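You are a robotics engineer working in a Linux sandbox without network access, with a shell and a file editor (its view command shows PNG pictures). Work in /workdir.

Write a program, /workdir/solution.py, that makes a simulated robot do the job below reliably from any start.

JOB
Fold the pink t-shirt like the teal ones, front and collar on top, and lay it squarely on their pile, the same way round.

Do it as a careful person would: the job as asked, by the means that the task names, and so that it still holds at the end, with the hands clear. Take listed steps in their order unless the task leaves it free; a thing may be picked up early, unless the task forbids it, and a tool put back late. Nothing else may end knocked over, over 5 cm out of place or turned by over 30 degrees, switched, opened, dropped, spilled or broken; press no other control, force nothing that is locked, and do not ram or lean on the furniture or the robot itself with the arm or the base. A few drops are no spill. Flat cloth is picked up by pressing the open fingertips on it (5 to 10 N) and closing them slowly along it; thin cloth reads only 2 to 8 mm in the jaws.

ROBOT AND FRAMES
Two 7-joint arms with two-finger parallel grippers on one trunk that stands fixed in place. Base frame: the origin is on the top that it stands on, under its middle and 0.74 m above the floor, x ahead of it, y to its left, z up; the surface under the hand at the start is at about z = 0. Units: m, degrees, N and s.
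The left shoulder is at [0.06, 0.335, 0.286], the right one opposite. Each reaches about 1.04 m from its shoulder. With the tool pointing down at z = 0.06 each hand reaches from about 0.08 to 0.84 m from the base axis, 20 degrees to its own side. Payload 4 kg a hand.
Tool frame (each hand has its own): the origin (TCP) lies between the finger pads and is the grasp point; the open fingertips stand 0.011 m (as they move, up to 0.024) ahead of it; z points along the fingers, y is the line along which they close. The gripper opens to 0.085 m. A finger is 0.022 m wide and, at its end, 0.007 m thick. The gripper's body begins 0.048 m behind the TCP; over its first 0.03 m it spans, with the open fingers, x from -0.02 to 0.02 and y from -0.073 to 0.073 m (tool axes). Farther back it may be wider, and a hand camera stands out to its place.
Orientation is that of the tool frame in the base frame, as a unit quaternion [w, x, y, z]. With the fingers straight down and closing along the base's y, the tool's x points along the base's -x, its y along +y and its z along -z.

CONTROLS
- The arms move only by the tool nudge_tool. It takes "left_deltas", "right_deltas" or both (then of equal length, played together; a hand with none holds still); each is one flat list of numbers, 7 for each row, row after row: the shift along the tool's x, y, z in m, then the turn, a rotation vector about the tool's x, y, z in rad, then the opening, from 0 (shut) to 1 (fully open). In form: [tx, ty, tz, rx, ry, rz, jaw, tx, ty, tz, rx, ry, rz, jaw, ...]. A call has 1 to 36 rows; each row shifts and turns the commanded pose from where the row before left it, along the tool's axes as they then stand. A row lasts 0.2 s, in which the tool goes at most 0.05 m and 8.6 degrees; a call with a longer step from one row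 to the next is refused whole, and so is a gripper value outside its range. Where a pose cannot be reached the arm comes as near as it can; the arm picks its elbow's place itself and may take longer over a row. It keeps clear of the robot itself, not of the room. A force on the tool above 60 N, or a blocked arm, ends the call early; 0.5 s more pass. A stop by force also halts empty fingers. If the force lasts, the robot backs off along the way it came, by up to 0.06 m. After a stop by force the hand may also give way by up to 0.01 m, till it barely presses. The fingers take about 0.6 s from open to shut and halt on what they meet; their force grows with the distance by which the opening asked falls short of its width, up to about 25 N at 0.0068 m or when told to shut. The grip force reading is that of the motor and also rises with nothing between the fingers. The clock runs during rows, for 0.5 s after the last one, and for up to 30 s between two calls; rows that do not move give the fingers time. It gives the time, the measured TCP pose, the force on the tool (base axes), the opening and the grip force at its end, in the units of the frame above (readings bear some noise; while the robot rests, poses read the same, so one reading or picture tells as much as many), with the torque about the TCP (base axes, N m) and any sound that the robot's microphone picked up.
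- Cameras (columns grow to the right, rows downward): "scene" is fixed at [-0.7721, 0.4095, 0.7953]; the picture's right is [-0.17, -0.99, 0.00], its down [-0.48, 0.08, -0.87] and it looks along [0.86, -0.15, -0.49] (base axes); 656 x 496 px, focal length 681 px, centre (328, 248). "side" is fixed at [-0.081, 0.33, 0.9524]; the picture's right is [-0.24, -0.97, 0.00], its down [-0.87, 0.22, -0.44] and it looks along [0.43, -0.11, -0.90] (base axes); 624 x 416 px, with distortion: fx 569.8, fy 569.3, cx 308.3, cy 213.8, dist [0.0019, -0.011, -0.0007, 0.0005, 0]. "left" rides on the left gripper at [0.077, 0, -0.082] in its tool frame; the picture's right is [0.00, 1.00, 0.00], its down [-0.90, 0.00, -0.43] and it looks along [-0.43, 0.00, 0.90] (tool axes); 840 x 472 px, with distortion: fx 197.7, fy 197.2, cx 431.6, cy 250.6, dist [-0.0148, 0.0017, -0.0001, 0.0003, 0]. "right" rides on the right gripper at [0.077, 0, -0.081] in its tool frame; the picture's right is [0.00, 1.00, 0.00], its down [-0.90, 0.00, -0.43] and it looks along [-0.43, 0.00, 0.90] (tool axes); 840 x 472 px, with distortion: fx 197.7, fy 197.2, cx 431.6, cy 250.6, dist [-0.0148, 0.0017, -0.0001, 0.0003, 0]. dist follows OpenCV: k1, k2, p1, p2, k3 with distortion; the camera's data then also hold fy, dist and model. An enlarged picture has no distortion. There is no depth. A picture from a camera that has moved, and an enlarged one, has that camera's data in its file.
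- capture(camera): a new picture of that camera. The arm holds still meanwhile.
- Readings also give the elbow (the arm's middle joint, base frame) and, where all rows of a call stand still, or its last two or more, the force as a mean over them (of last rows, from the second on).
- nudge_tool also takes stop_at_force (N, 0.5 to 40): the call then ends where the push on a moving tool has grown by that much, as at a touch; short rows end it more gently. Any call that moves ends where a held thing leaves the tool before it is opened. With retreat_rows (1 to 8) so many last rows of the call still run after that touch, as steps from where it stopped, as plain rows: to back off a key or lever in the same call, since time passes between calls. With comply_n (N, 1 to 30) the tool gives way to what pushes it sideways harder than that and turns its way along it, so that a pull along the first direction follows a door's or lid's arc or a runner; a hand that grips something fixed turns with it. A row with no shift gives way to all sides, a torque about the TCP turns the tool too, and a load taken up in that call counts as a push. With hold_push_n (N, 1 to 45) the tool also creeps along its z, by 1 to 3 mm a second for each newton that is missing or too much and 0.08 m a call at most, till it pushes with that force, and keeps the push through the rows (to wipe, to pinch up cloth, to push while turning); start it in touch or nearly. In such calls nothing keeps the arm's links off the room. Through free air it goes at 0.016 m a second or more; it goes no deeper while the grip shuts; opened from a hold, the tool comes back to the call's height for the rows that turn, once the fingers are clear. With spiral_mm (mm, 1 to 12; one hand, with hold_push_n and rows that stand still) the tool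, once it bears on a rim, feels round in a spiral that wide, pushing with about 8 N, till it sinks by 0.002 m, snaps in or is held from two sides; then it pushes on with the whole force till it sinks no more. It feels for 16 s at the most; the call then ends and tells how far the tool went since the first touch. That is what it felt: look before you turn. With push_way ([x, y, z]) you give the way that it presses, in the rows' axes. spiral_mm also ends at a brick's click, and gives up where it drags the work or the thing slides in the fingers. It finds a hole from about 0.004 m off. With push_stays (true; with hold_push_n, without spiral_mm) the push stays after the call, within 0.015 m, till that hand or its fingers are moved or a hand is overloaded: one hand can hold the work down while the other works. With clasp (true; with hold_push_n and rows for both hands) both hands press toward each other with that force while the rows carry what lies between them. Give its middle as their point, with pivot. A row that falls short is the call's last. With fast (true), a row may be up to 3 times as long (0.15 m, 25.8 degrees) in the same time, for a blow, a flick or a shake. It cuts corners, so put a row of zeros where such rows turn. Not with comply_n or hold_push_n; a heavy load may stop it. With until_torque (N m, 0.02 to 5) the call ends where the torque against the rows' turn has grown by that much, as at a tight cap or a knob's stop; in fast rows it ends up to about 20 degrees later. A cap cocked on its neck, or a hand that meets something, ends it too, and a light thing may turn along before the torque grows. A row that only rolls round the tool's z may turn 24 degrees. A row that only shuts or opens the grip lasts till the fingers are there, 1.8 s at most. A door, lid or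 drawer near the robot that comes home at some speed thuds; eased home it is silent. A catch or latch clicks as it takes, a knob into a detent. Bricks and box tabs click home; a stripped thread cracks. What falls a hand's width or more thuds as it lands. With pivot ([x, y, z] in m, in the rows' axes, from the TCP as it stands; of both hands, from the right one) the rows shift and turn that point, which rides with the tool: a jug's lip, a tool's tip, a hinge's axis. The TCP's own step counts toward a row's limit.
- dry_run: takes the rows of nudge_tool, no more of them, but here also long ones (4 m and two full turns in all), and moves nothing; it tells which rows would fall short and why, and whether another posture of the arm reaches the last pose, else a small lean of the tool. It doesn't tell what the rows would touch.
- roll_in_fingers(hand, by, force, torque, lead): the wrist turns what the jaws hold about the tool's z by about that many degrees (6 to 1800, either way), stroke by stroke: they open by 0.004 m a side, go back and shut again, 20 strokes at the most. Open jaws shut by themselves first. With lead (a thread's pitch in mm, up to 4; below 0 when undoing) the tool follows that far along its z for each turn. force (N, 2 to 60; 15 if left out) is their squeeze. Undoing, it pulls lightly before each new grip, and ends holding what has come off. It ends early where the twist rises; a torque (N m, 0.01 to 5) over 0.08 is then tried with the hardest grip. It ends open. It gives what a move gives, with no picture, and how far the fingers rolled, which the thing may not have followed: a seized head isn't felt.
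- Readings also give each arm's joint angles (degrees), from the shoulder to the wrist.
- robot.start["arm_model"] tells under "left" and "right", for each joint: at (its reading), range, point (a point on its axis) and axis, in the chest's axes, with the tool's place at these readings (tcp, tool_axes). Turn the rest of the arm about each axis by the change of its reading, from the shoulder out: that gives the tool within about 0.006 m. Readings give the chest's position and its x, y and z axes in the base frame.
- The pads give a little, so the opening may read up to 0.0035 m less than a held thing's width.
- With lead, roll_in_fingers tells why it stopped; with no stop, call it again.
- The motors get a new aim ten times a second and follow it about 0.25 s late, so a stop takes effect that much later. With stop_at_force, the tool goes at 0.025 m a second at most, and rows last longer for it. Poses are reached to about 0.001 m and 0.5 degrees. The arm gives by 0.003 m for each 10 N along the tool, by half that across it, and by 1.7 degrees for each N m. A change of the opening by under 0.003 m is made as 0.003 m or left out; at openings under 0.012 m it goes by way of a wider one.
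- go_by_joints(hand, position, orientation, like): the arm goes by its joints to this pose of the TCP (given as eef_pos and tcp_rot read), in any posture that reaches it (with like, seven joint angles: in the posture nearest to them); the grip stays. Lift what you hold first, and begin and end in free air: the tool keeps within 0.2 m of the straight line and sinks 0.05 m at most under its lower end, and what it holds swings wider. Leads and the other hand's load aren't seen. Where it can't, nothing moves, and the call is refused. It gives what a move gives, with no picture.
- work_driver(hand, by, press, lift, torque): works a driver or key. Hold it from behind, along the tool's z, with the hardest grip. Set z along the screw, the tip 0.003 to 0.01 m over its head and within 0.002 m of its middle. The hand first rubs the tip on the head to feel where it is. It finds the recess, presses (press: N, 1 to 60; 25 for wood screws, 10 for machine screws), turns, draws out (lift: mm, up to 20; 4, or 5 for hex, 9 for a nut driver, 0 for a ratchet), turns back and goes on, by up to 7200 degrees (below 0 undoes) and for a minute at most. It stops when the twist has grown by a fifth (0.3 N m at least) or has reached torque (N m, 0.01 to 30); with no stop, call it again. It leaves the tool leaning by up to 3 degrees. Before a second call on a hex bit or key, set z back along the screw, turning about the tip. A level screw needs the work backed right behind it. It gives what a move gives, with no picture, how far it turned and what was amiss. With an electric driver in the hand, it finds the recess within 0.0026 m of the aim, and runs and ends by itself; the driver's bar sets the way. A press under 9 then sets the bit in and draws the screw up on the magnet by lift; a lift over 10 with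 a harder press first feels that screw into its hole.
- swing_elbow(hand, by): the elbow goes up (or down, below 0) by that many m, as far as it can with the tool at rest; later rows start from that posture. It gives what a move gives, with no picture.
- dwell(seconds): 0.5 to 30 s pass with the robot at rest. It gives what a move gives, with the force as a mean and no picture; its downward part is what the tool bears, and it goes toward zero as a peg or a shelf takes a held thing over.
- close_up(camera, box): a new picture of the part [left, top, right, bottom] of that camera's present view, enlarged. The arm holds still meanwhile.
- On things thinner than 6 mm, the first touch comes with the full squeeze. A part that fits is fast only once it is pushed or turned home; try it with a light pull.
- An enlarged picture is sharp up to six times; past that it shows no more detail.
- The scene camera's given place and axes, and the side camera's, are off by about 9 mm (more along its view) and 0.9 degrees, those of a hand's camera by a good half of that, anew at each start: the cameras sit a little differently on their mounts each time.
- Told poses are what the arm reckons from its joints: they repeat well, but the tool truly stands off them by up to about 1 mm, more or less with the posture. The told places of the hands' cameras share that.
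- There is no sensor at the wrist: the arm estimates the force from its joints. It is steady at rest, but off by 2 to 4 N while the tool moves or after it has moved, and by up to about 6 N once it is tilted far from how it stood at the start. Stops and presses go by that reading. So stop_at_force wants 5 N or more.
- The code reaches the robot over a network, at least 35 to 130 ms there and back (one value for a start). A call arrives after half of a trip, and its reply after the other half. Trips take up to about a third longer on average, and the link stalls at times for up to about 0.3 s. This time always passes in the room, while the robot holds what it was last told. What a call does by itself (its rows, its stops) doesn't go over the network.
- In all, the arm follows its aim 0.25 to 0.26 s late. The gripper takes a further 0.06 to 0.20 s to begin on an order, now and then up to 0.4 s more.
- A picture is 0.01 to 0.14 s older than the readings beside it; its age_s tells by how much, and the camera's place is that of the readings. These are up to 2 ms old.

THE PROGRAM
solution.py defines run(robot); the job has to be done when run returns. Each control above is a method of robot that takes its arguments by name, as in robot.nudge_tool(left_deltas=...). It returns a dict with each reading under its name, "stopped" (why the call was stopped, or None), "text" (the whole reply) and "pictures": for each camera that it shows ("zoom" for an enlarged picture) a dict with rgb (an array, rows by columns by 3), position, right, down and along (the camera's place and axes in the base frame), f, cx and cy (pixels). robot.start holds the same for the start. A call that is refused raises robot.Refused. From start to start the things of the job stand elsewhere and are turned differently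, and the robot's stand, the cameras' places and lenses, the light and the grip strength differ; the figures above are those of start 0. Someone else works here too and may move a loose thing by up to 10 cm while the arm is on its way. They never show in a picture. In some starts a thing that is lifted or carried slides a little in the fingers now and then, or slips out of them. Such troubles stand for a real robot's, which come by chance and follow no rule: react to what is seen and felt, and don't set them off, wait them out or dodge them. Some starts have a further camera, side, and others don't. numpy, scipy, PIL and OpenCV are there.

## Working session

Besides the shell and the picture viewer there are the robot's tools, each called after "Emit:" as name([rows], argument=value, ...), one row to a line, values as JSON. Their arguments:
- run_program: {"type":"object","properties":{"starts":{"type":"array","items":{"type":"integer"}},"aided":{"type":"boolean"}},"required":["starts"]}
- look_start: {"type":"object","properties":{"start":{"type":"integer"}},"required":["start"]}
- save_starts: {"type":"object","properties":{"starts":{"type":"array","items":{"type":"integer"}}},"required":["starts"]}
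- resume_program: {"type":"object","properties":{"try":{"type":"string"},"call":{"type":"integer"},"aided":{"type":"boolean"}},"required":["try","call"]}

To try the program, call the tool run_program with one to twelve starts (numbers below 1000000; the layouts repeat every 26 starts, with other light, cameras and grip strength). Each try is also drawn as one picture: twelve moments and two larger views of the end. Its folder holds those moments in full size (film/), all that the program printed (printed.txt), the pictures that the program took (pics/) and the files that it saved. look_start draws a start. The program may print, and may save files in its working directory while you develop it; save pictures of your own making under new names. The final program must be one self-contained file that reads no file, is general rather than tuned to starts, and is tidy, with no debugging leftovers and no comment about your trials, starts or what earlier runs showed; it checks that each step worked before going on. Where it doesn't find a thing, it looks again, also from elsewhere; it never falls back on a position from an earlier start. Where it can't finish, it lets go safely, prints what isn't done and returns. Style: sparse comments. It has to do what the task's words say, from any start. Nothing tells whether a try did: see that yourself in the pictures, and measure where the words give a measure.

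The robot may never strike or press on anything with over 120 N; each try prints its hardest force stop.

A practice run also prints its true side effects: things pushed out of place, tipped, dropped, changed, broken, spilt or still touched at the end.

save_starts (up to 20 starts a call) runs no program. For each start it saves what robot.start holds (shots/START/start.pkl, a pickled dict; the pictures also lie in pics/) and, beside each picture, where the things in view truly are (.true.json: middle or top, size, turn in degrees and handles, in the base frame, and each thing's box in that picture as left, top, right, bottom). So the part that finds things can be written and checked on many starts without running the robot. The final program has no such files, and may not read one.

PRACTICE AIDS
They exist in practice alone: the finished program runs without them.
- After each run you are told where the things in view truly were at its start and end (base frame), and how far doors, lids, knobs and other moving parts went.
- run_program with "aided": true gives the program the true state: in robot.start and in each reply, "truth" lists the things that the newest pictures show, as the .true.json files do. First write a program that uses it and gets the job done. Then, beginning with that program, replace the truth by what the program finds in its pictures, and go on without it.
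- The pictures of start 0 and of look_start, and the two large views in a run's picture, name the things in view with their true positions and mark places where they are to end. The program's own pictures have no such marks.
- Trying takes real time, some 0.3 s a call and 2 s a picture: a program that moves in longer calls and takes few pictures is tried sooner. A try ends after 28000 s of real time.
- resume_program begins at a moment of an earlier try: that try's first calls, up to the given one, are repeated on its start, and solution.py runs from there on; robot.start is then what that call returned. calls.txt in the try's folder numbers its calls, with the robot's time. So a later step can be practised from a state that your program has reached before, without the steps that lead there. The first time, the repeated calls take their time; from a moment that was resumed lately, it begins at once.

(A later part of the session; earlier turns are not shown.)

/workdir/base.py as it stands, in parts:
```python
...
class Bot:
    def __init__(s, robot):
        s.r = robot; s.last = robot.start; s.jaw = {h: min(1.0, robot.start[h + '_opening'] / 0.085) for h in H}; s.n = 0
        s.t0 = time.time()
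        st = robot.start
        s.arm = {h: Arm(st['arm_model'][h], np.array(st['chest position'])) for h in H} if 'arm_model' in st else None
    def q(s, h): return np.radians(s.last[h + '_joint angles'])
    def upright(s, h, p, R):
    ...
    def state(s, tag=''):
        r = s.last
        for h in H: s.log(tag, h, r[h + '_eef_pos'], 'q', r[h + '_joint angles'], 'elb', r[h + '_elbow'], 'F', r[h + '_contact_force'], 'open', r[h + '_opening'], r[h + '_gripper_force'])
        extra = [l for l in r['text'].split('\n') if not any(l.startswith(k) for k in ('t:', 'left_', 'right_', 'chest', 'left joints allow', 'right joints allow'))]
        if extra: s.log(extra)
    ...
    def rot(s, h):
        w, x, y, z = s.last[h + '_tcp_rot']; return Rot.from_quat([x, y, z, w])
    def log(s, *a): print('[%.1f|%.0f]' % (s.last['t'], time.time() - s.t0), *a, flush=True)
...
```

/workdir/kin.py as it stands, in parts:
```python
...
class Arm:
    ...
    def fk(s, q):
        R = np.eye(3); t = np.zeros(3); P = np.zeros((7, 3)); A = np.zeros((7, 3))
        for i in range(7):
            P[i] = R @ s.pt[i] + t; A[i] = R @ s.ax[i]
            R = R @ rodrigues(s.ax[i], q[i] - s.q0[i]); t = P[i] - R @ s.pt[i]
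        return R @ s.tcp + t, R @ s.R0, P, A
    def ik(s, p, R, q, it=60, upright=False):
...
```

View /workdir/runs/005_start1/film.png

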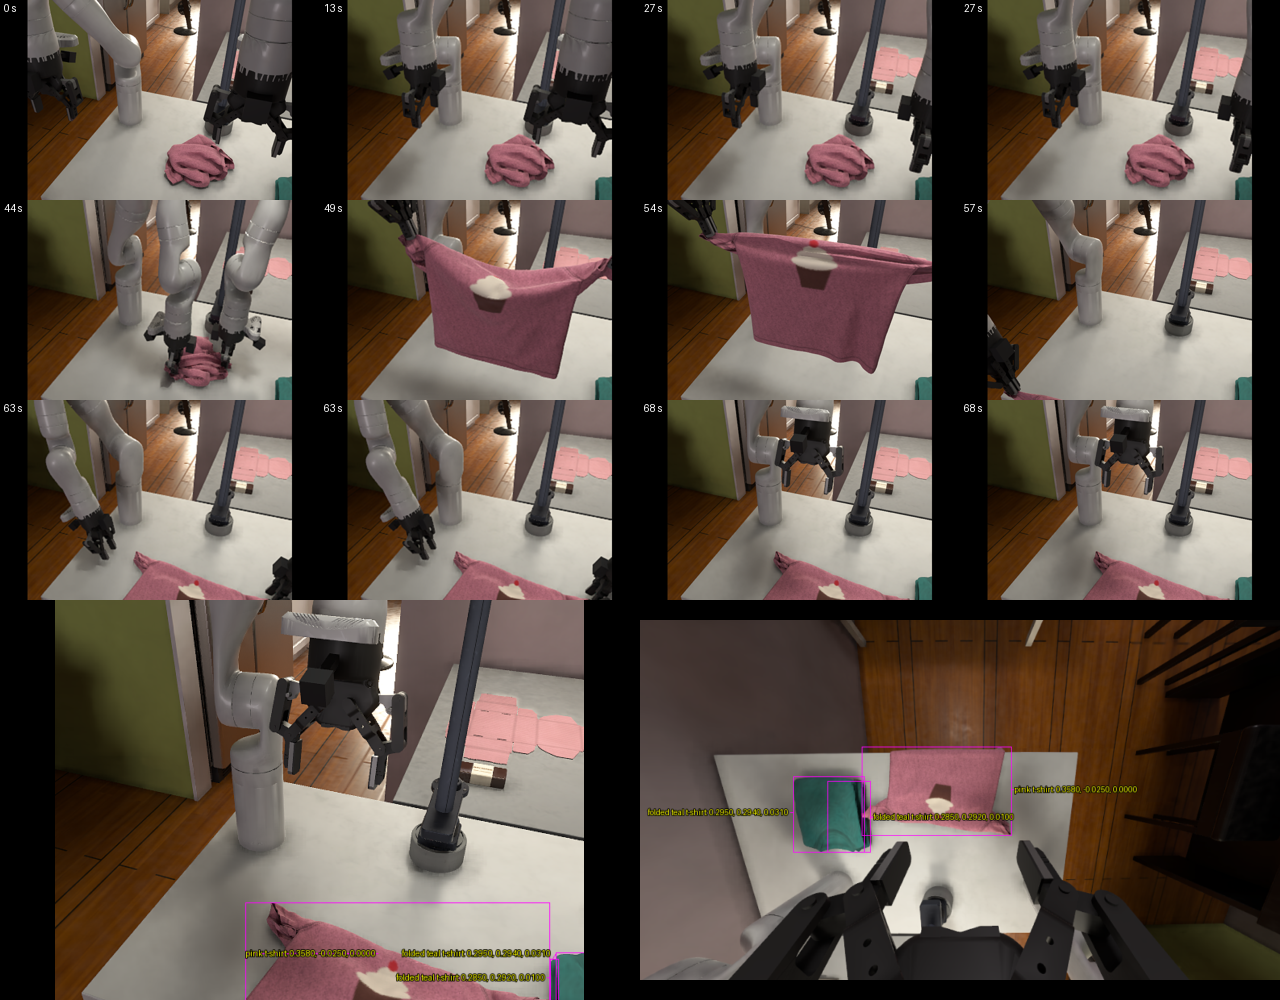

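```bash
cd /workdir; head -1 runs/005_start1/printed.txt; ls runs/005_start1/pics | grep png | tr '\n' ' '; for s in 1 2 4 7 13 14 17 19 21 23 24 5; do grep variant runs/005_start$s/printed.txt; grep -E "\] (down|shut|up) (left|right)" runs/005_start$s/printed.txt | sed -E 's/ q \[[^]]*\] elb \[[^]]*\]//' | awk '{$4="";$5="";print}'; done | cut -c1-90 | head -48
cat > tmp/grid.py <<'E'
import sys,cv2,numpy as np
out,cols,w=sys.argv[1],int(sys.argv[2]),int(sys.argv[3]); ims=[]
for f in sys.argv[4:]:
    im=cv2.imread(f); im=cv2.resize(im,(w,int(im.shape[0]*w/im.shape[1])),interpolation=cv2.INTER_AREA)
    cv2.putText(im,f.replace('runs/','').replace('pics/','').replace('start','').replace('.png',''),(4,16),0,0.5,(0,255,255),1); ims.append(im)
h=max(i.shape[0] for i in ims); ims=[np.pad(i,((0,h-i.shape[0]),(0,0),(0,0))) for i in ims]
while len(ims)%cols: ims.append(ims[0]*0)
cv2.imwrite(out,np.vstack([np.hstack(ims[i:i+cols]) for i in range(0,len(ims),cols)]))
E
```

```text
/workdir/runs/005_start1
000_left.png 000_right.png 000_scene.png 000_side.png 006_left.png 007_right.png 013_right.png 021_scene.png 022_right.png 025_scene.png 032_scene.png 033_left.png 034_right.png 035_zoom.png variant 1 (0.045, 0, 90, 'in', 0)
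[31.0|74] down left   0.0266] F [1.5, 0.3, 12.5] open 0.0463 2.7
[31.0|74] down right   0.0273] F [-2.0, -3.0, 12.3] open 0.0463 3.4
[44.0|445] shut left   0.0288] F [-2.1, -1.6, 26.1] open 0.0044 29.6
[44.0|445] shut right   0.0301] F [1.3, -4.1, 26.5] open 0.0075 22.7
[45.7|504] up left   0.2411] F [-1.3, -1.6, -0.5] open 0.0044 30.0
[45.7|504] up right   0.2391] F [0.5, -0.8, -1.0] open 0.0065 19.7
variant 2 (0.06, 0, 90, 'in', 1)
[30.6|80] down left   0.0212] F [-1.3, 0.9, 6.9] open 0.0609 0.9
[30.6|80] down right   0.0235] F [-0.4, 1.4, 9.4] open 0.0619 3.9
[34.2|230] shut left   0.0263] F [-0.2, -0.4, 9.7] open 0.0048 28.0
[34.2|230] shut right   0.0297] F [1.8, -0.6, 22.9] open 0.0084 26.1
[35.9|284] up left   0.2465] F [-1.0, 1.7, -1.2] open 0.0048 27.7
[35.9|284] up right   0.2406] F [-0.3, -0.8, -1.1] open 0.008 24.4
variant 4 (0.045, 7, 90, 'out', 0)
[21.2|84] down left   0.0304] F [0.1, 0.5, 1.0] open 0.0453 0.1
[21.2|84] down right   0.0308] F [-3.3, 2.1, 4.1] open 0.0456 0.3
[30.2|397] shut left   0.0282] F [-0.5, 0.1, 6.7] open 0.0075 4.1
[30.2|397] shut right   0.0308] F [-5.3, 1.1, 6.7] open 0.0081 7.9
[32.0|440] up left   0.2471] F [0.2, -0.4, -0.9] open 0.0039 20.5
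[32.0|440] up right   0.2463] F [-2.7, 0.0, -0.9] open 0.0072 5.9
variant 7 (0.06, 7, 90, 'out', 1)
[21.0|81] down left   0.0267] F [-0.6, -0.9, 1.0] open 0.0604 0.1
[21.0|81] down right   0.0275] F [-0.6, 0.1, 4.8] open 0.06 0.5
[25.6|240] shut left   0.0264] F [-1.9, 0.0, 7.0] open 0.0041 30.7
[25.6|240] shut right   0.0309] F [-0.6, 1.0, 7.5] open 0.008 17.8
[27.2|297] up left   0.2475] F [-0.1, -1.8, -1.2] open 0.0041 30.7
[27.2|297] up right   0.2488] F [0.4, -0.2, -2.4] open 0.0077 16.5
variant 13 (0.045, 0, 0, 'in', 0)
[21.4|64] down left   0.0277] F [-1.0, -2.0, 14.8] open 0.0468 3.6
[21.4|64] down right   0.0288] F [-2.5, 2.0, 16.1] open 0.0473 5.0
[34.6|513] shut left   0.0303] F [0.8, 0.3, 28.8] open 0.0059 16.2
[34.6|513] shut right   0.0272] F [-1.8, 2.0, 23.0] open 0.0216 30.6
[36.3|545] up left   0.2383] F [-0.4, -0.7, 0.7] open 0.0031 38.5
[36.3|545] up right   0.2404] F [0.1, -2.3, 0.1] open 0.0028 5.4
variant 14 (0.06, 7, 0, 'out', 1)
[21.8|89] down left   0.0282] F [-1.5, 0.3, 4.0] open 0.0607 1.2
[21.8|89] down right   0.0287] F [-0.6, 0.4, 7.3] open 0.0612 1.4
[30.9|444] shut left   0.0307] F [-2.1, -6.5, 7.3] open 0.0064 12.6
[30.9|444] shut right   0.0344] F [-0.1, 7.4, 7.1] open 0.0084 11.5
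[32.5|471] up left   0.2482] F [-1.4, -5.4, -0.3] open 0.0048 25.4
[32.5|471] up right   0.2465] F [0.7, 5.3, -0.7] open 0.0073 8.2
variant 17 (0.035, 0, 90, 'side', 0)
[30.4|88] down left   0.026] F [0.3, -0.5, 6.5] open 0.0353 0.9
[30.4|88] down right   0.029] F [0.0, -1.0, 13.8] open 0.0361 2.2
[33.5|210] shut left   0.0267] F [-1.6, -1.4, 12.8] open 0.0031 28.8
[33.5|210] shut right   0.0297] F [-3.6, 0.5, 25.5] open 0.0053 22.3
[35.1|260] up left   0.2465] F [0.6, 0.5, 1.1] open 0.0028 28.5
```

```bash
cd /workdir; python3 tmp/grid.py tmp/g.jpg 3 620 runs/005_start1/pics/035_zoom.png runs/005_start1/pics/021_scene.png runs/005_start1/pics/022_right.png $(ls runs/005_start13/pics/*zoom.png) $(ls runs/005_start4/pics/*zoom.png) $(ls runs/005_start17/pics/*zoom.png) $(ls runs/005_start2/pics/*scene.png | tail -1) $(ls runs/005_start4/pics/*scene.png | sed -n 2p) $(ls runs/005_start7/pics/*scene.png | tail -1); grep -h "span" runs/005_start1/printed.txt runs/005_start7/printed.txt | sed -E "s/\{'name.*own_corners//" | cut -c1-230
```

```text
[49.2|570] span 0.4 -0.3500000000000001 0.0029 0.0029 ': [[0.357, -0.23, 0.161], [0.356, 0.085, 0.157], [0.362, 0.14, 0.423], [0.36, -0.253, 0.434]], 'lies_open': 0.2, 'neck': [0.347, -0.069, 0.308]}
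[50.7|584] span 0.43000000000000005 -1.35 0.0029 0.0029 ': [[0.366, -0.227, 0.164], [0.376, 0.085, 0.164], [0.356, 0.153, 0.422], [0.36, -0.267, 0.434]], 'lies_open': 0.19, 'neck': [0.347, -0.067, 0.326]}
[51.5|590] span 0.4600000000000001 -1.6 0.0029 0.0029 ': [[0.368, -0.224, 0.178], [0.381, 0.083, 0.179], [0.353, 0.167, 0.421], [0.358, -0.279, 0.435]], 'lies_open': 0.17, 'neck': [0.345, -0.064, 0.347]}
[52.3|596] span 0.4900000000000001 -4.75 0.0029 0.0029 ': [[0.37, -0.224, 0.194], [0.379, 0.077, 0.192], [0.356, 0.176, 0.423], [0.361, -0.291, 0.438]], 'lies_open': 0.16, 'neck': [0.336, -0.063, 0.37]}
[53.1|603] span 0.5200000000000001 -12.049999999999999 0.0029 0.0029 ': [[0.373, -0.223, 0.205], [0.383, 0.072, 0.201], [0.353, 0.188, 0.424], [0.361, -0.299, 0.436]], 'lies_open': 0.16, 'neck': [0.353, -0.064, 0.379]}
[30.2|385] span 0.4 -1.4499999999999997 0.0041 0.0032 ': [[0.396, -0.212, 0.153], [0.391, 0.102, 0.178], [0.361, 0.139, 0.447], [0.355, -0.251, 0.423]], 'lies_open': 0.22, 'neck': [0.334, -0.047, 0.315]}
[31.0|397] span 0.43000000000000005 -0.8499999999999999 0.0041 0.0032 ': [[0.38, -0.211, 0.163], [0.371, 0.095, 0.185], [0.36, 0.155, 0.448], [0.353, -0.263, 0.426]], 'lies_open': 0.18, 'neck': [0.337, -0.048, 0.335]}
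[31.8|408] span 0.4600000000000001 -2.4999999999999996 0.0041 0.0032 ': [[0.367, -0.212, 0.18], [0.36, 0.085, 0.194], [0.361, 0.17, 0.447], [0.353, -0.275, 0.429]], 'lies_open': 0.16, 'neck': [0.337, -0.047, 0.36]}
[32.8|425] span 0.4900000000000001 -0.9499999999999997 0.0041 0.0 ': [[0.332, 0.398, 0.079], [0.365, 0.356, 0.262], [0.36, 0.186, 0.447], [0.358, 0.308, 0.049]], 'lies_open': 0.12, 'neck': [0.34, 0.28, 0.292]}
    b.play({h: [at(x, z, span)[h] + (0,) for x, z in seq] for h in H}, fast=True); b.state('shaken'); robot.capture(camera='scene'); tr('shaken')
```

View /workdir/tmp/g.jpg

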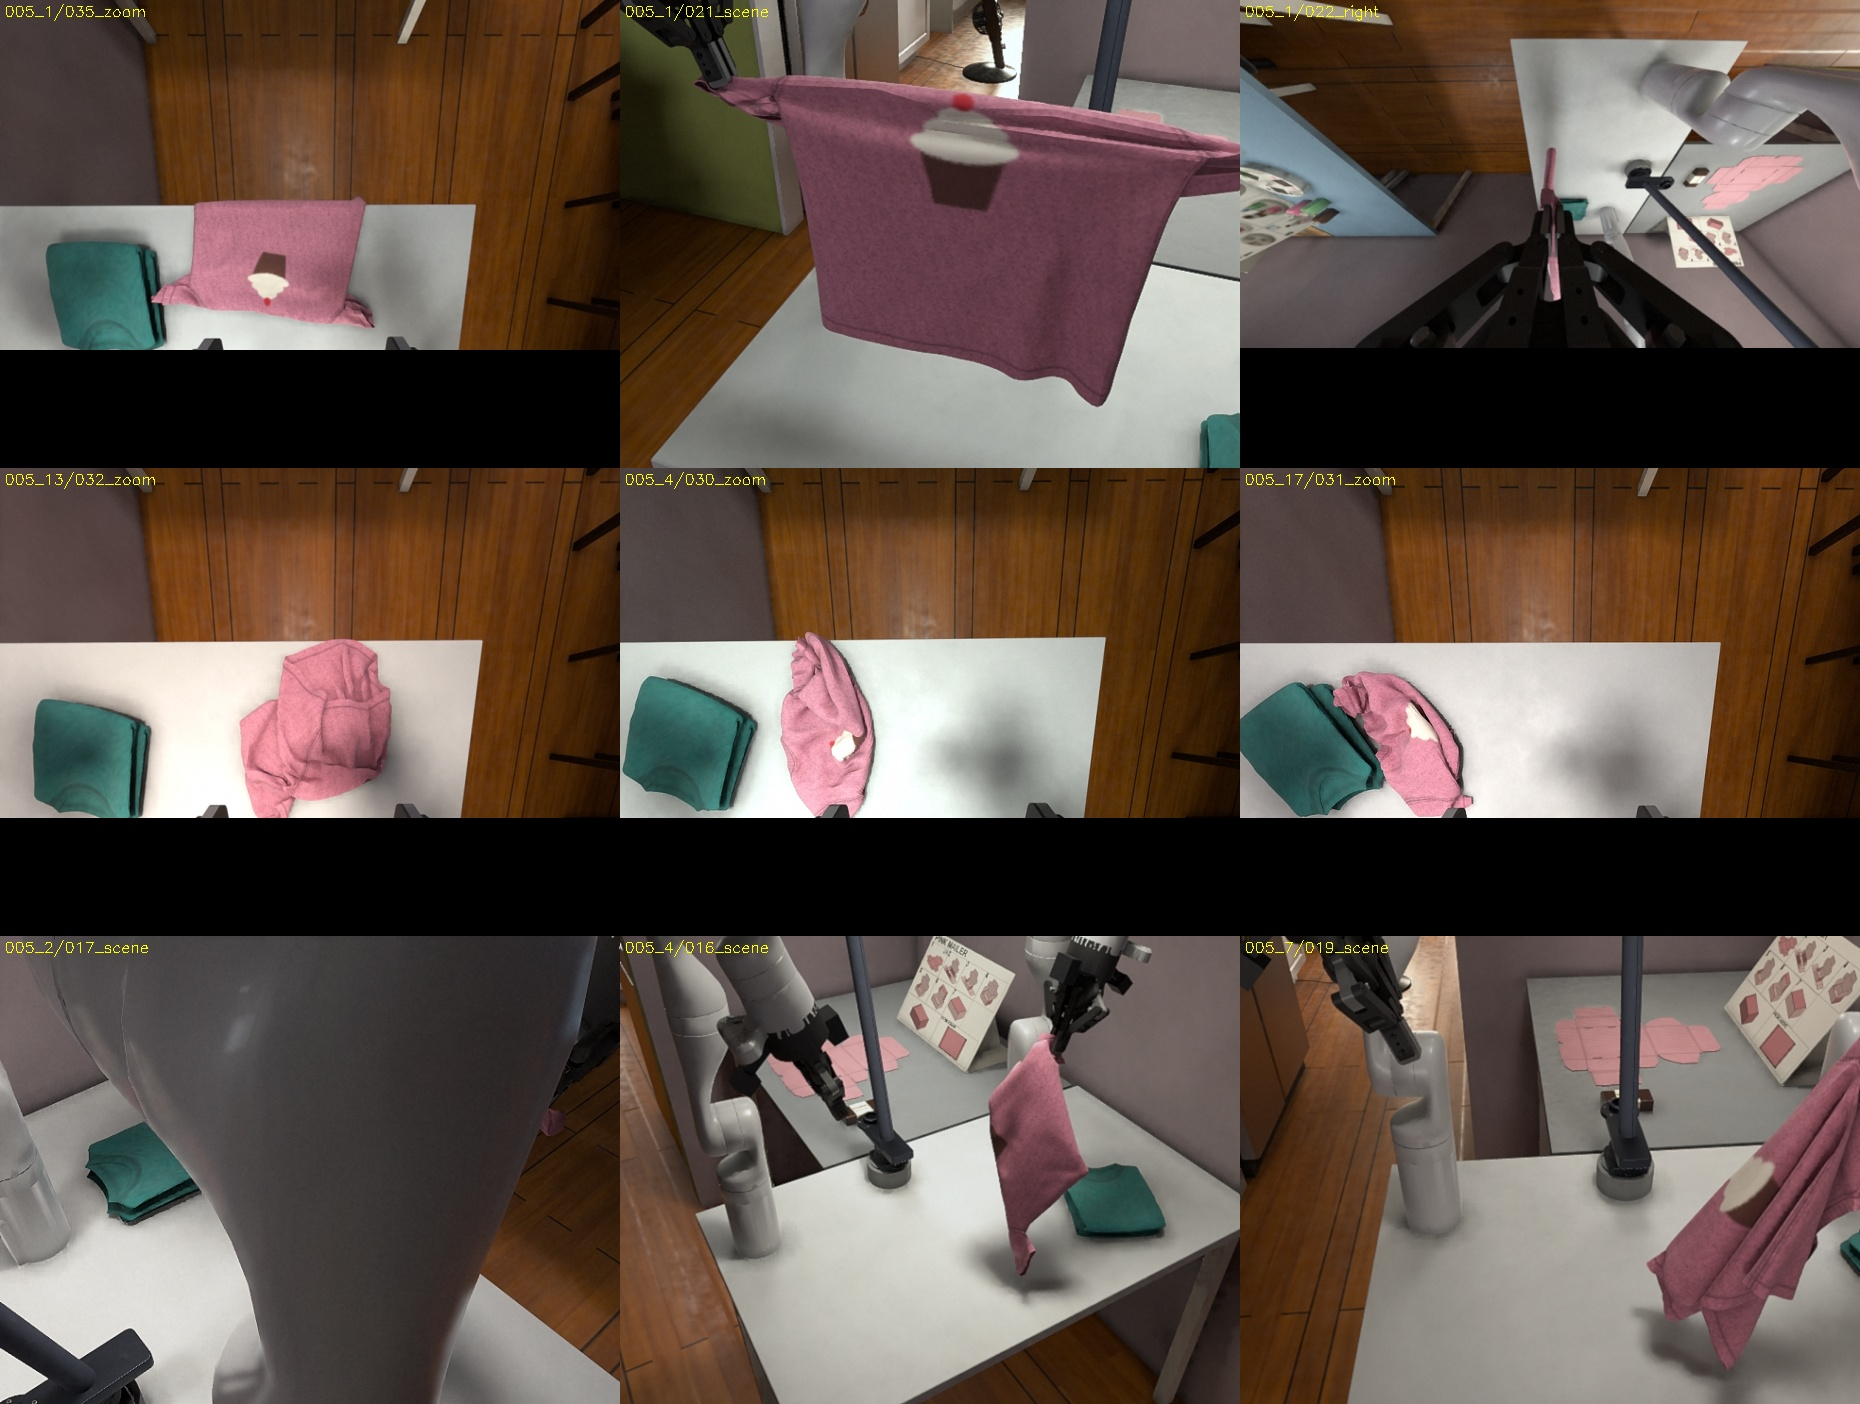

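```bash
cd /workdir; cat > tmp/t2.py <<'E'
exec(open('base.py').read()); exec(open('kin.py').read())
import re,glob
np.set_printoptions(precision=1,suppress=True,linewidth=200)
d=pickle.load(open('shots/2/start.pkl','rb'))
A={h:Arm(d['arm_model'][h],np.array(d['chest position'])) for h in H}
segs=[]
for f in sorted(glob.glob('runs/005*/printed.txt')):
    st={h:[] for h in H}
    for l in open(f):
        m=re.match(r'\[.*?\] (\S+) (left|right) (\[.*?\]) q (\[.*?\])',l)
        if m: st[m[2]].append((m[1],np.radians(eval(m[4]))))
    for h in H:
        for (a,qa),(b,qb) in zip(st[h],st[h][1:]):
            if (a,b) in (('above','down'),('shut','up'),('up','0.36'),('open','look')): segs.append((f[14:17],h,a,qa,qb))
def sim(h,qa,qb,mode,k):
    a=A[h]; p0,R0,_,_=a.fk(qa); p1,R1,_,_=a.fk(qb); R0=Rot.from_matrix(R0); v=(R0.inv()*Rot.from_matrix(R1)).as_rotvec()
    n=max(int(np.ceil(np.linalg.norm(p1-p0)/0.045)),int(np.ceil(np.linalg.norm(v)/0.14)))*2
    q=qa.copy()
    for i in range(1,n+1):
        if mode:
            x,Q,P,Ax=a.fk(q); J=np.vstack([np.cross(Ax,x-P).T,Ax.T]); N=np.linalg.svd(J)[2][-1]
            mid=a.lim.mean(1); rg=np.ptp(a.lim,axis=1)/2
            g={'mid':-(q-mid)/rg**2,'start':qa-q,'cube':-((q-mid)/rg)**3/rg}[mode]
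            q=q+k*N*(N@g)
        q,e=a.ik(p0+(p1-p0)*i/n,R0*Rot.from_rotvec(v*i/n),q)
    return q
for mode,k in [(None,0),('mid',0.05),('mid',0.2),('start',0.05),('start',0.3),('cube',0.2),('cube',1)]:
    e=[np.degrees(np.abs(sim(h,qa,qb,mode,k)-qb).max()) for f,h,a,qa,qb in segs]
    print(mode,k,np.mean(e),np.median(e),np.max(e))
for f,h,a,qa,qb in segs[:24]:
    print(f,h,a,np.degrees(qa),np.degrees(qb)[[0,2]],np.degrees(sim(h,qa,qb,None,0))[[0,2]])
E
python3 tmp/t2.py
```

```text
None 0 1.2812749984552676 0.939778111063096 12.182901325630736
mid 0.05 0.8452943898410133 0.2619185587924259 10.767589241841337
mid 0.2 3.21962843050106 2.666830957459891 16.08298908490345
start 0.05 1.3957280373587393 0.8682902329973055 12.025507886797635
start 0.3 3.8740408369136357 1.0092442809580273 23.574075127258666
cube 0.2 1.833367580030527 1.0039869765094096 7.307341934662593
cube 1 8.104816990986846 3.85552831112889 25.91825414613036
1/p left above [  57.6   17.8   -9.3  127.6    5.    34.7 -161.1] [66.2  1.4] [62.2 -3.9]
1/p left shut [  65.5   32.1    0.5  132.9   -2.3   14.9 -152.3] [47.1 -5.1] [45.7 -6.3]
1/p left up [  47.1   -6.3   -5.1  129.2  -18.7   43.1 -130.4] [32.7 14. ] [34.9 16.3]
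1/p left open [ 15.    8.5   7.2 139.1 -37.1  35.5 -66.9] [20.4  4.2] [21.6  5.3]
1/p right above [  41.4   18.7  -10.5  125.9    5.4   36.  -146.2] [45.5 -5.6] [45.4 -5.7]
1/p right shut [  46.6   32.6   -4.6  131.1    9.9   16.2 -150. ] [  9.3 -23.6] [  7.5 -25.3]
1/p right up [   9.3   -2.4  -23.6  126.2  -23.8   47.5 -108.1] [-4.8 -1.7] [-4.7 -1.6]
1/p right open [-27.3   9.1  -6.5 138.5 -26.5  42.6 -48.1] [  8.5 -40.5] [  7.5 -41.5]
13/ left above [ 49.1  21.7  -5.5 120.7   3.5  38.  -57.1] [50.3 -3.7] [50.3 -3.7]
13/ left shut [ 51.   34.2  -3.1 125.4   5.3  20.4 -58.5] [48.3 -5.8] [47.8 -6.3]
13/ left up [ 48.3  10.2  -5.8 108.9   1.2  61.8 -54.6] [36.1  0.7] [36.9  1.8]
13/ left open [ 46.1   8.2   1.2 135.3  -3.6  26.5 -42. ] [31.8 13.7] [33.4 15.2]
13/ right above [ 35.7  22.4  -7.6 119.3   4.8  38.9 -46.5] [37.  -5.5] [36.9 -5.6]
13/ right shut [ 39.   35.2  -3.8 124.2   7.1  20.8 -48.9] [35.  -7.5] [34.7 -7.9]
13/ right up [ 35.   10.9  -7.5 107.6   1.9  62.3 -43.6] [20.  3.] [20.6  3.6]
13/ right open [  2.7   6.8 -18.6 135.8   3.2  36.8 -23.8] [ 17.5 -31.9] [ 16.9 -32.5]
14/ left above [ 48.2  18.9  -6.2 125.3   3.4  36.  -56.9] [50.8 -3.3] [50.7 -3.4]
14/ left shut [ 51.   32.7  -3.3 129.9   5.7  16.8 -59.1] [47.1 -6.8] [46.7 -7.2]
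14/ left up [ 47.1   6.1  -6.8 111.8   0.6  62.5 -54.3] [41.3 -3.4] [41.9 -2.7]
14/ right above [ 37.2  19.3 -19.  126.8  11.   35.6 -64.4] [45.7 -9.2] [45.4 -9.6]
14/ right shut [ 45.8  31.7  -9.4 132.7  19.1  15.6 -71.9] [ 32.1 -21.6] [ 30.9 -22.9]
14/ right up [ 32.1   5.5 -21.6 113.3   1.9  62.1 -54.8] [ 22.3 -13.7] [ 22.5 -13.5]
17/ left above [  44.4   21.3   -3.6  121.2    2.3   37.8 -139.8] [45.4 -1.9] [45.  -2.5]
17/ left shut [  45.3   34.4   -2.   126.5    2.3   18.9 -139. ] [ 17.8 -15. ] [ 16.2 -16.6]
```

```bash
mkdir -p /workdir/src; cd /workdir/src; cat > a_core.py <<'E'
"""Fold the pink t-shirt like the teal ones and lay it on their pile."""
import itertools

import cv2
import numpy as np
from scipy import ndimage, optimize
from scipy.spatial.transform import Rotation

HANDS = ('left', 'right')
UP = np.array([0.0, 0.0, 1.0])
JAW = 0.085
PAD = 0.022  # from the TCP to the ends of the shut fingers


def rot(axis, angle):
    angle = np.asarray(angle, float)
    i, j = (axis + 1) % 3, (axis + 2) % 3
    m = np.zeros(angle.shape + (3, 3))
    m[..., axis, axis] = 1
    m[..., i, i] = m[..., j, j] = np.cos(angle)
    m[..., j, i] = np.sin(angle)
    m[..., i, j] = -np.sin(angle)
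    return m


def facing(yaw, tilt=0.0, side=0.0):
    """Fingers down, camera toward yaw; tilt swings the fingers toward the camera, side across it."""
    return rot(2, yaw) @ rot(1, -np.asarray(tilt)) @ rot(0, np.pi + np.asarray(side))


def rotvec(m):
    return Rotation.from_matrix(m).as_rotvec()


def turned(v):
    return Rotation.from_rotvec(v).as_matrix()


def wrap(a):
    return (a + np.pi) % (2 * np.pi) - np.pi


def unit(v):
    return v / (np.linalg.norm(v, axis=-1, keepdims=True) + 1e-12)


def heading(v):
    return np.arctan2(v[..., 1], v[..., 0])


def along(a):
    return np.stack([np.cos(a), np.sin(a)], -1)


def perp(v):
    return np.stack([-v[..., 1], v[..., 0]], -1)


def dist(a, b):
    return np.linalg.norm(np.subtract(a, b), axis=-1)


def at(xy, z):
    return np.array([xy[0], xy[1], z], float)


def over(x, limit):
    return np.maximum(x - limit, 0)


# ---------------------------------------------------------------- arms

TOOL_BALLS = np.array([[0, 0, -0.22, 0.048], [0, 0, -0.15, 0.046], [0.045, 0, -0.165, 0.042], [0, 0.024, -0.072, 0.037],
                       [0, -0.024, -0.072, 0.037], [0.077, 0, -0.092, 0.024], [0, 0, -0.012, 0.026]])
RADII = np.r_[[0.058] * 3, [0.052] * 3, TOOL_BALLS[:, 3]]
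POST = np.array([[0.01, 0, 0.05, 0.065]] + [[-0.06, 0, z, 0.03] for z in np.arange(0.1, 1.0, 0.05)])


class Arm:
    """The arm with its elbow up: angles are swing, shoulder, elbow, forearm roll, wrist, hand roll."""

    def __init__(self, model, chest):
        pts = np.array(model['point']) + chest
        self.shoulder = at(pts[0], pts[1, 2])
        self.upper, self.fore = dist(pts[3], pts[1]), dist(pts[5], pts[3])
        self.hand = dist(np.array(model['tcp']) + chest, pts[5])
        self.sign = np.sign(model['axis'][0][2])
        self.limit = np.radians(model['range'])[[0, 1, 3, 4, 5, 6], 1]
        self.column = np.array([[*self.shoulder[:2], z, 0.052] for z in np.arange(0.03, 0.3, 0.05)])

    def solve(self, p, r):
        w = p - self.hand * r[..., 2] - self.shoulder
        reach = np.linalg.norm(w, axis=-1)
        bend = np.arccos(np.clip((reach ** 2 - self.upper ** 2 - self.fore ** 2) / (2 * self.upper * self.fore), -1, 1))
        lean = (np.arctan2(np.hypot(w[..., 0], w[..., 1]), w[..., 2])
                - np.arctan2(self.fore * np.sin(bend), self.upper + self.fore * np.cos(bend)))
        swing = heading(w)
        m = rot(1, -lean - bend) @ rot(2, -swing) @ r * [-1, -1, 1]
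        roll = wrap(2 * np.arctan2(m[..., 1, 2], m[..., 0, 2])) / 2
        m = rot(2, -roll) @ m
        wrist = np.arctan2(m[..., 0, 2], m[..., 2, 2])
        return np.stack([swing, lean, bend, roll, wrist, np.arctan2(m[..., 1, 0], m[..., 1, 1])], -1)

    def links(self, q):
        upper = rot(2, q[..., 0]) @ rot(1, q[..., 1])
        fore = upper @ rot(1, q[..., 2])
        r = fore @ rot(2, q[..., 3]) @ rot(1, q[..., 4]) @ rot(2, q[..., 5]) * [-1, -1, 1]
        elbow = self.shoulder + self.upper * upper[..., 2]
        wrist = elbow + self.fore * fore[..., 2]
        return wrist + self.hand * r[..., 2], r, elbow, wrist

    def balls(self, q, elbow=None):
        p, r, usual, wrist = self.links(q)
        elbow = usual if elbow is None else elbow
        arm = [a + (b - a) * k / 3 for a, b in ((self.shoulder, elbow), (elbow, wrist)) for k in (1, 2, 3)]
        return np.concatenate([np.stack(arm, -2), p[..., None, :] + TOOL_BALLS[:, :3] @ np.swapaxes(r, -1, -2)], -2)

    def strain(self, q):
        """Above 1 near the joints' ends and the singular postures."""
        d = np.degrees(np.abs(q))
        room = np.degrees(self.limit) - d
        return ((over(14, room[..., [0, 5]]) / 5) ** 2).sum(-1) + (over(7, room[..., 2]) / 2.5) ** 2 \
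            + (over(10, room[..., 4]) / 4) ** 2 + (over(32, d[..., 2]) / 8) ** 2 + (over(d[..., 3], 35) / 25) ** 2 \
            + (over(d[..., 5], 110) / 120) ** 2

    def joints(self, q):
        s = self.sign
        return np.degrees([s * q[0], q[1], 0, q[2], -s * q[3], q[4], -s * q[5]])


def gap(a, ra, b, rb):
    d = (a * a).sum(-1)[..., :, None] + (b * b).sum(-1)[..., None, :] - 2 * a @ np.swapaxes(b, -1, -2)
    return (np.sqrt(np.maximum(d, 0)) - ra[:, None] - rb).min((-1, -2))


def crowding(clearance):
    return (over(0.03, clearance) / 0.014) ** 2


class Way:
    """A place for the fingertips. The jaws close along `jaws` (any way if None), give or take `slack` degrees;
    `level` keeps both tips at one height."""

    def __init__(self, p, jaws=None, slack=0, level=False, speed=0.04):
        self.p, self.jaws, self.slack, self.level, self.speed = np.array(p, float), jaws, slack, level, speed


class Planner:
    def __init__(self, start):
        self.arm = {h: Arm(start['arm_model'][h], np.array(start['chest position'])) for h in HANDS}
        self.fixed = np.vstack([POST] + [a.column for a in self.arm.values()])
        self.walls = []

    def hindrance(self, hand, q):
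        arm = self.arm[hand]
        b = arm.balls(q)
        cost = arm.strain(q) + crowding(gap(b[..., 3:, :], RADII[3:], self.fixed[:, :3], self.fixed[:, 3]) + 0.005)
        cost = cost + crowding((b[..., :-1, 2] - RADII[:-1]).min(-1) + 0.005)
        for normal, offset in self.walls:
            cost = cost + crowding((offset - b[..., :2] @ normal - RADII).min(-1) - 0.01)
        return cost, b

    def choices(self, hand, way, most=70):
        if way.jaws is None:
            yaws, twist = np.radians(np.arange(0, 360, 30)), np.zeros(12)
        else:
            offs = np.radians(np.arange(-(way.slack // 15), way.slack // 15 + 1) * 15)
            twist = np.r_[offs, offs + np.pi]
            yaws = way.jaws + np.pi / 2 + twist
        tilts = np.radians([0, -10, 10, -20, 20, -30, 30, -40, 40])
        sides = np.radians([0] if way.level else [0, -15, 15, -30, 30])
        k, tilt, side = (g.ravel() for g in np.meshgrid(np.arange(len(yaws)), tilts, sides))
        r = facing(yaws[k], tilt, side)
        p = way.p - PAD * r[..., 2] + np.outer(0.011 * np.abs(np.sin(tilt)) * way.level, UP)
        q = self.arm[hand].solve(p, r)
        cost, balls = self.hindrance(hand, q)
        hard = cost.copy()
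        cost = cost + (tilt / 0.6) ** 2 * (1.0 if way.level else 0.25) + (side / 0.6) ** 2 * 0.4
        cost = cost + 0.3 * (wrap(2 * twist[k]) / 2) ** 2 / np.radians(max(way.slack, 15)) ** 2
        rank = np.zeros(len(k))
        for i in range(len(yaws)):
            rank[k == i] = cost[k == i].argsort().argsort()
        keep = np.lexsort((cost, rank + 100 * (hard > 12)))[:most]
        return dict(p=p[keep], r=r[keep], q=q[keep], cost=cost[keep], hard=hard[keep], balls=balls[keep], twist=twist[k][keep],
                    bound=way.jaws is not None)

    def plan(self, tracks, now=None):
        """Best tool orientations along both hands' tracks: total cost, worst hindrance, poses by hand."""
        count = len(tracks['left'])
        steps = [[self.choices(h, tracks[h][k]) for h in HANDS] for k in range(count)]
        total, back, pairs = None, [], []
        for k, (a, b) in enumerate(steps):
            pair = crowding(gap(a['balls'][:, None], RADII, b['balls'][None], RADII))
            pairs.append(pair)
            here = pair + a['cost'][:, None] + b['cost']
            if k == 0:
                if now:
                    first = [self.change(now[h], c) for h, c in zip(HANDS, steps[0])]
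                    here = here + first[0].T + first[1]
                total = here
                continue
            ta, tb = (self.change(u, v) for u, v in zip(steps[k - 1], steps[k]))
            part = total[:, None, :] + ta[:, :, None]
            ia, part = part.argmin(0), part.min(0)
            part = part[:, :, None] + tb[None]
            back.append((ia, part.argmin(1)))
            total = part.min(1) + here
        i, j = np.unravel_index(total.argmin(), total.shape)
        picks = [(i, j)]
        for ia, ib in back[::-1]:
            j = ib[i, j]
            i = ia[i, j]
            picks.insert(0, (i, j))
        worst = max(pair[i, j] + max(a['hard'][i], b['hard'][j]) for pair, (a, b), (i, j) in zip(pairs, steps, picks))
        poses = {h: [dict({key: s[n][key][ij[n]] for key in ('p', 'r', 'q', 'twist')}, speed=w.speed, bound=s[n]['bound'])
                     for s, ij, w in zip(steps, picks, tracks[h])] for n, h in enumerate(HANDS)}
        return total.min(), worst, poses

    @staticmethod
    def change(u, v):
        dq = np.atleast_2d(u['q'])[:, None] - v['q']
        dq[..., 5] += dq[..., 3] * np.cos(v['q'][:, 4])
        cost = (dq ** 2) @ [0.5, 0.5, 0.5, 0.5, 1.0, 0.4] + 100.0 * (np.abs(dq[..., 5]) > 2.6) + 100.0 * (np.abs(dq[..., 3]) > 1.7)
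        ru = u['r'].reshape(-1, 3, 3)
        cost = cost + 2.0 * ((ru[:, None, :, 2] - v['r'][:, :, 2]) ** 2).sum(-1)
        if u['bound'] and v['bound']:
            cost = cost + 5.0 * wrap(np.atleast_1d(u['twist'])[:, None] - v['twist']) ** 2
        return cost


class Robot:
    def __init__(self, robot):
        self.link, self.state = robot, robot.start
        self.planner = Planner(robot.start)
        self.arm = self.planner.arm
        self.jaw = {h: min(1.0, robot.start[h + '_opening'] / JAW) for h in HANDS}

    def pose(self, hand):
        w, x, y, z = self.state[hand + '_tcp_rot']
        return np.array(self.state[hand + '_eef_pos']), Rotation.from_quat([x, y, z, w]).as_matrix()

    def tip(self, hand):
        p, r = self.pose(hand)
        return p + PAD * r[:, 2]

    def posture(self, hand):
        return self.arm[hand].solve(*self.pose(hand))

    def holds(self, hand):
        return self.jaw[hand] == 0 and self.state[hand + '_opening'] > 0.0009

    def play(self, rows, **options):
        """rows: for each hand a list of (position, rotation, opening). Returns why it stopped, if it did."""
        for first in range(0, len(next(iter(rows.values()))), 36):
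            args = {}
            for hand, path in rows.items():
                p, r = self.pose(hand)
                flat = []
                for p1, r1, jaw in path[first:first + 36]:
                    longest = 0.14 if options.get('fast') else 0.0495
                    shift, turn = r.T @ (p1 - p), rotvec(r.T @ r1)
                    shift *= min(1, longest / (np.linalg.norm(shift) + 1e-12))
                    turn *= min(1, 3 * longest / (np.linalg.norm(turn) + 1e-12))
                    flat += [*shift, *turn, min(max(jaw, 0), 1)]
                    p, r = p + r @ shift, r @ turned(turn)
                args[hand + '_deltas'] = [float(v) for v in flat]
                self.jaw[hand] = flat[-1]
            self.state = self.link.nudge_tool(**args, **options)
            if self.state['stopped']:
                return self.state['stopped']
        return None

    def follow(self, poses, jaw=None, **options):
        """Straight lines through the planned poses, both hands in step."""
        rows = {h: [] for h in poses}
        last = {h: self.pose(h) for h in poses}
        for k in range(len(next(iter(poses.values())))):
            turn = {h: rotvec(last[h][1].T @ poses[h][k]['r']) for h in poses}
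            n = int(np.ceil(max(max(dist(poses[h][k]['p'], last[h][0]) / poses[h][k]['speed'],
                                    np.linalg.norm(turn[h]) / 0.145, 0.5) for h in poses)))
            for h in poses:
                (p, r), goal = last[h], poses[h][k]
                opening = (jaw or {}).get(h, self.jaw[h])
                rows[h] += [(p + (goal['p'] - p) * i / n, r @ turned(turn[h] * i / n), opening) for i in range(1, n + 1)]
                last[h] = goal['p'], goal['r']
        return self.play(rows, **options)

    def shift(self, moves, speed=0.04, jaw=None, **options):
        return self.follow({h: [dict(p=self.pose(h)[0] + d, r=self.pose(h)[1], speed=speed)] for h, d in moves.items()}, jaw, **options)

    def straighten(self, hand, q=None):
        """Brings the elbow back over the line from shoulder to hand, and the arm to the angles q if given."""
        arm = self.arm[hand]
        p, r = self.pose(hand) if q is None else arm.links(q)[:2]
        like = arm.joints(self.posture(hand) if q is None else q)
        if np.abs(like - self.state[hand + '_joint angles']).max() < 12:
            return True
        x, y, z, w = Rotation.from_matrix(r).as_quat()
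        try:
            self.state = self.link.go_by_joints(hand=hand, position=p.tolist(), orientation=[float(v) for v in (w, x, y, z)],
                                                like=like.tolist())
        except self.link.Refused:
            return False
        return not self.state['stopped']

    def travel(self, goal, jaw=None):
        """Empty hands through free air to the arm angles in goal."""
        for _ in range(3):
            start = {h: self.posture(h) for h in HANDS}
            end = {h: goal.get(h, start[h]) for h in HANDS}
            s = np.linspace(0, 1, 241)
            timings = [(s, s), (s ** 0.5, s ** 2), (s ** 2, s ** 0.5), (np.minimum(2 * s, 1), over(2 * s, 1)),
                       (over(2 * s, 1), np.minimum(2 * s, 1))]
            best = None
            for n, (timing, rise) in enumerate(itertools.product(timings, ((0, 0), (1, 1), (1, 0), (0, 1)))):
                q, balls, cost = {}, [], 0
                for h, t, up in zip(HANDS, timing, rise):
                    q[h] = start[h] + np.outer(t, end[h] - start[h])
                    q[h] = q[h] + np.outer(np.sin(np.pi * t) * up * (h in goal), [0, -0.25, 0, 0, 0.25, 0])
                    c, b = self.planner.hindrance(h, q[h][::8])
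                    floor = min(b[0, -1, 2], b[-1, -1, 2], 0.13) - 0.005
                    cost = cost + c + (over(floor, b[:, -1, 2]) / 0.01) ** 2
                    balls.append(b)
                cost = (cost + crowding(gap(balls[0], RADII, balls[1], RADII))).max() + 0.02 * n
                if best is None or cost < best[0]:
                    best = cost, q
            path = {h: self.arm[h].links(best[1][h])[:2] for h in HANDS}
            effort = np.max([np.maximum(dist(p[1:], p[:-1]) / 0.044, np.linalg.norm(
                rotvec(np.swapaxes(r[:-1], 1, 2) @ r[1:]), axis=1) / 0.13) for p, r in path.values()], 0)
            effort = np.r_[0, np.cumsum(effort)]
            marks = np.searchsorted(effort, np.linspace(0, effort[-1], int(effort[-1]) + 2)[1:]).clip(0, 240)
            marks[-1] = 240
            self.play({h: [(path[h][0][i], path[h][1][i], (jaw or {}).get(h, self.jaw[h])) for i in marks] for h in HANDS})
            for h in HANDS:
                self.straighten(h)
            if all(dist(self.pose(h)[0], path[h][0][-1]) < 0.006
                   and np.linalg.norm(rotvec(self.pose(h)[1].T @ path[h][1][-1])) < 0.05 for h in HANDS):
                return True
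        return False
E
cd ..; cat > x_look.py <<'E'

def run(robot):
    import pickle
    b = Robot(robot); out = []
    goal = {h: b.arm[h].solve(at((0.33, y), 0.42), facing(-2.5 * y, -0.2)) for h, y in zip(HANDS, (0.16, -0.16))}
    order = sorted(HANDS, key=lambda h: abs(b.tip(h)[1]))
    for h in order: print(h, b.straighten(h, goal[h]), b.state['t'], b.state[h + '_joint angles'], b.arm[h].joints(goal[h]).round())
    def snap():
        for h in HANDS: out.append((h, robot.capture(camera=h)['pictures'][h], {k: v for k, v in b.state.items() if k != 'pictures'}))
    snap()
    for x, y, z, yaw, tilt in ((0.35, 0.17, 0.36, 0.4, 0.15), (0.33, 0.2, 0.3, -1.3, -0.1)):
        ok = b.travel({h: b.arm[h].solve(at((x, s * y), z), facing(s * yaw, tilt)) for h, s in zip(HANDS, (1, -1))}); snap()
        print(ok, b.state['t'], b.state['stopped'])
    pickle.dump((out, {k: v for k, v in robot.start.items() if k != 'pictures'}), open('looks.pkl', 'wb'))
E
cat > tmp/t3.py <<'E'
exec(open('src/a_core.py').read()); exec(open('x_look.py').read())
import pickle,time
d=pickle.load(open('shots/2/start.pkl','rb'))
P=Planner(d)
for h in HANDS:
    a=P.arm[h]; print(a.shoulder,a.upper,a.fore,a.hand,a.sign)
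p,r=np.array([0.3598,-0.3172,0.4699]),facing(np.radians(-90),np.radians(-20))
q=P.arm['right'].solve(p,r); print(P.arm['right'].joints(q), P.arm['right'].links(q)[0])
p,r=np.array([0.5206, 0.1881, 0.1499]),facing(np.radians(90),np.radians(-20))
q=P.arm['left'].solve(p,r); print(P.arm['left'].joints(q), P.arm['left'].links(q)[0],np.abs(P.arm['left'].links(q)[1]-r).max())
t=time.time()
tr={h:[Way([x,s*0.08-0.03,z],0,15,level=z<0.01) for x,z in ((0.3,0),(0.3,0.2),(0.35,0.45),(0.2,0.2),(0.15,0))] for h,s in zip(HANDS,(1,-1))}
c,w,ps=P.plan(tr); print(c,w,time.time()-t)
for h in HANDS:
    for s in ps[h]: print(h,np.degrees(s['q']).round(),s['r'][:,2].round(2))
E
python3 tmp/t3.py
```

```text
[0.0601 0.3299 0.2856] 0.42083312607255624 0.3144294674485838 0.30950001615508843 -1.0
[ 0.0601 -0.3301  0.2856] 0.4209042646493381 0.3144496462074652 0.3095001615508463 1.0
[-17.23185828   0.55132348   0.          79.51405049 -19.78458911
 105.18404311 -77.11605089] [ 0.3598 -0.3172  0.4699]
[  4.46322617  31.76039538   0.          98.37531636 -25.93112037
  51.23891229 -77.81679743] [0.5206 0.1881 0.1499] 1.1102230246251565e-16
11.028043742649679 4.740355170018416 0.0622103214263916
left [ -49.   37.  121.    0.   22. -139.] [ 0. -0. -1.]
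left [ -43.    9.  115.  -10.   50. -127.] [ 0.   -0.17 -0.98]
left [ -40.   -6.   88.   -5.   74. -132.] [ 0.26 -0.33 -0.91]
left [ -58.    1.  124.   -7.   47. -143.] [ 0.   -0.17 -0.98]
left [ -72.   33.  135.    0.   12. -162.] [ 0. -0. -1.]
right [ 43.  34. 129.  -0.  16. -47.] [ 0. -0. -1.]
right [ 43.   8. 114.   0.  57. -47.] [ 0. -0. -1.]
right [ 39.  -6.  85.  -2.  83. -50.] [ 0.26  0.17 -0.95]
right [ 58.  -0. 124.  -0.  56. -32.] [ 0. -0. -1.]
right [ 69.  34. 135.  -3.  21.  -3.] [-0.04 -0.17 -0.98]
```

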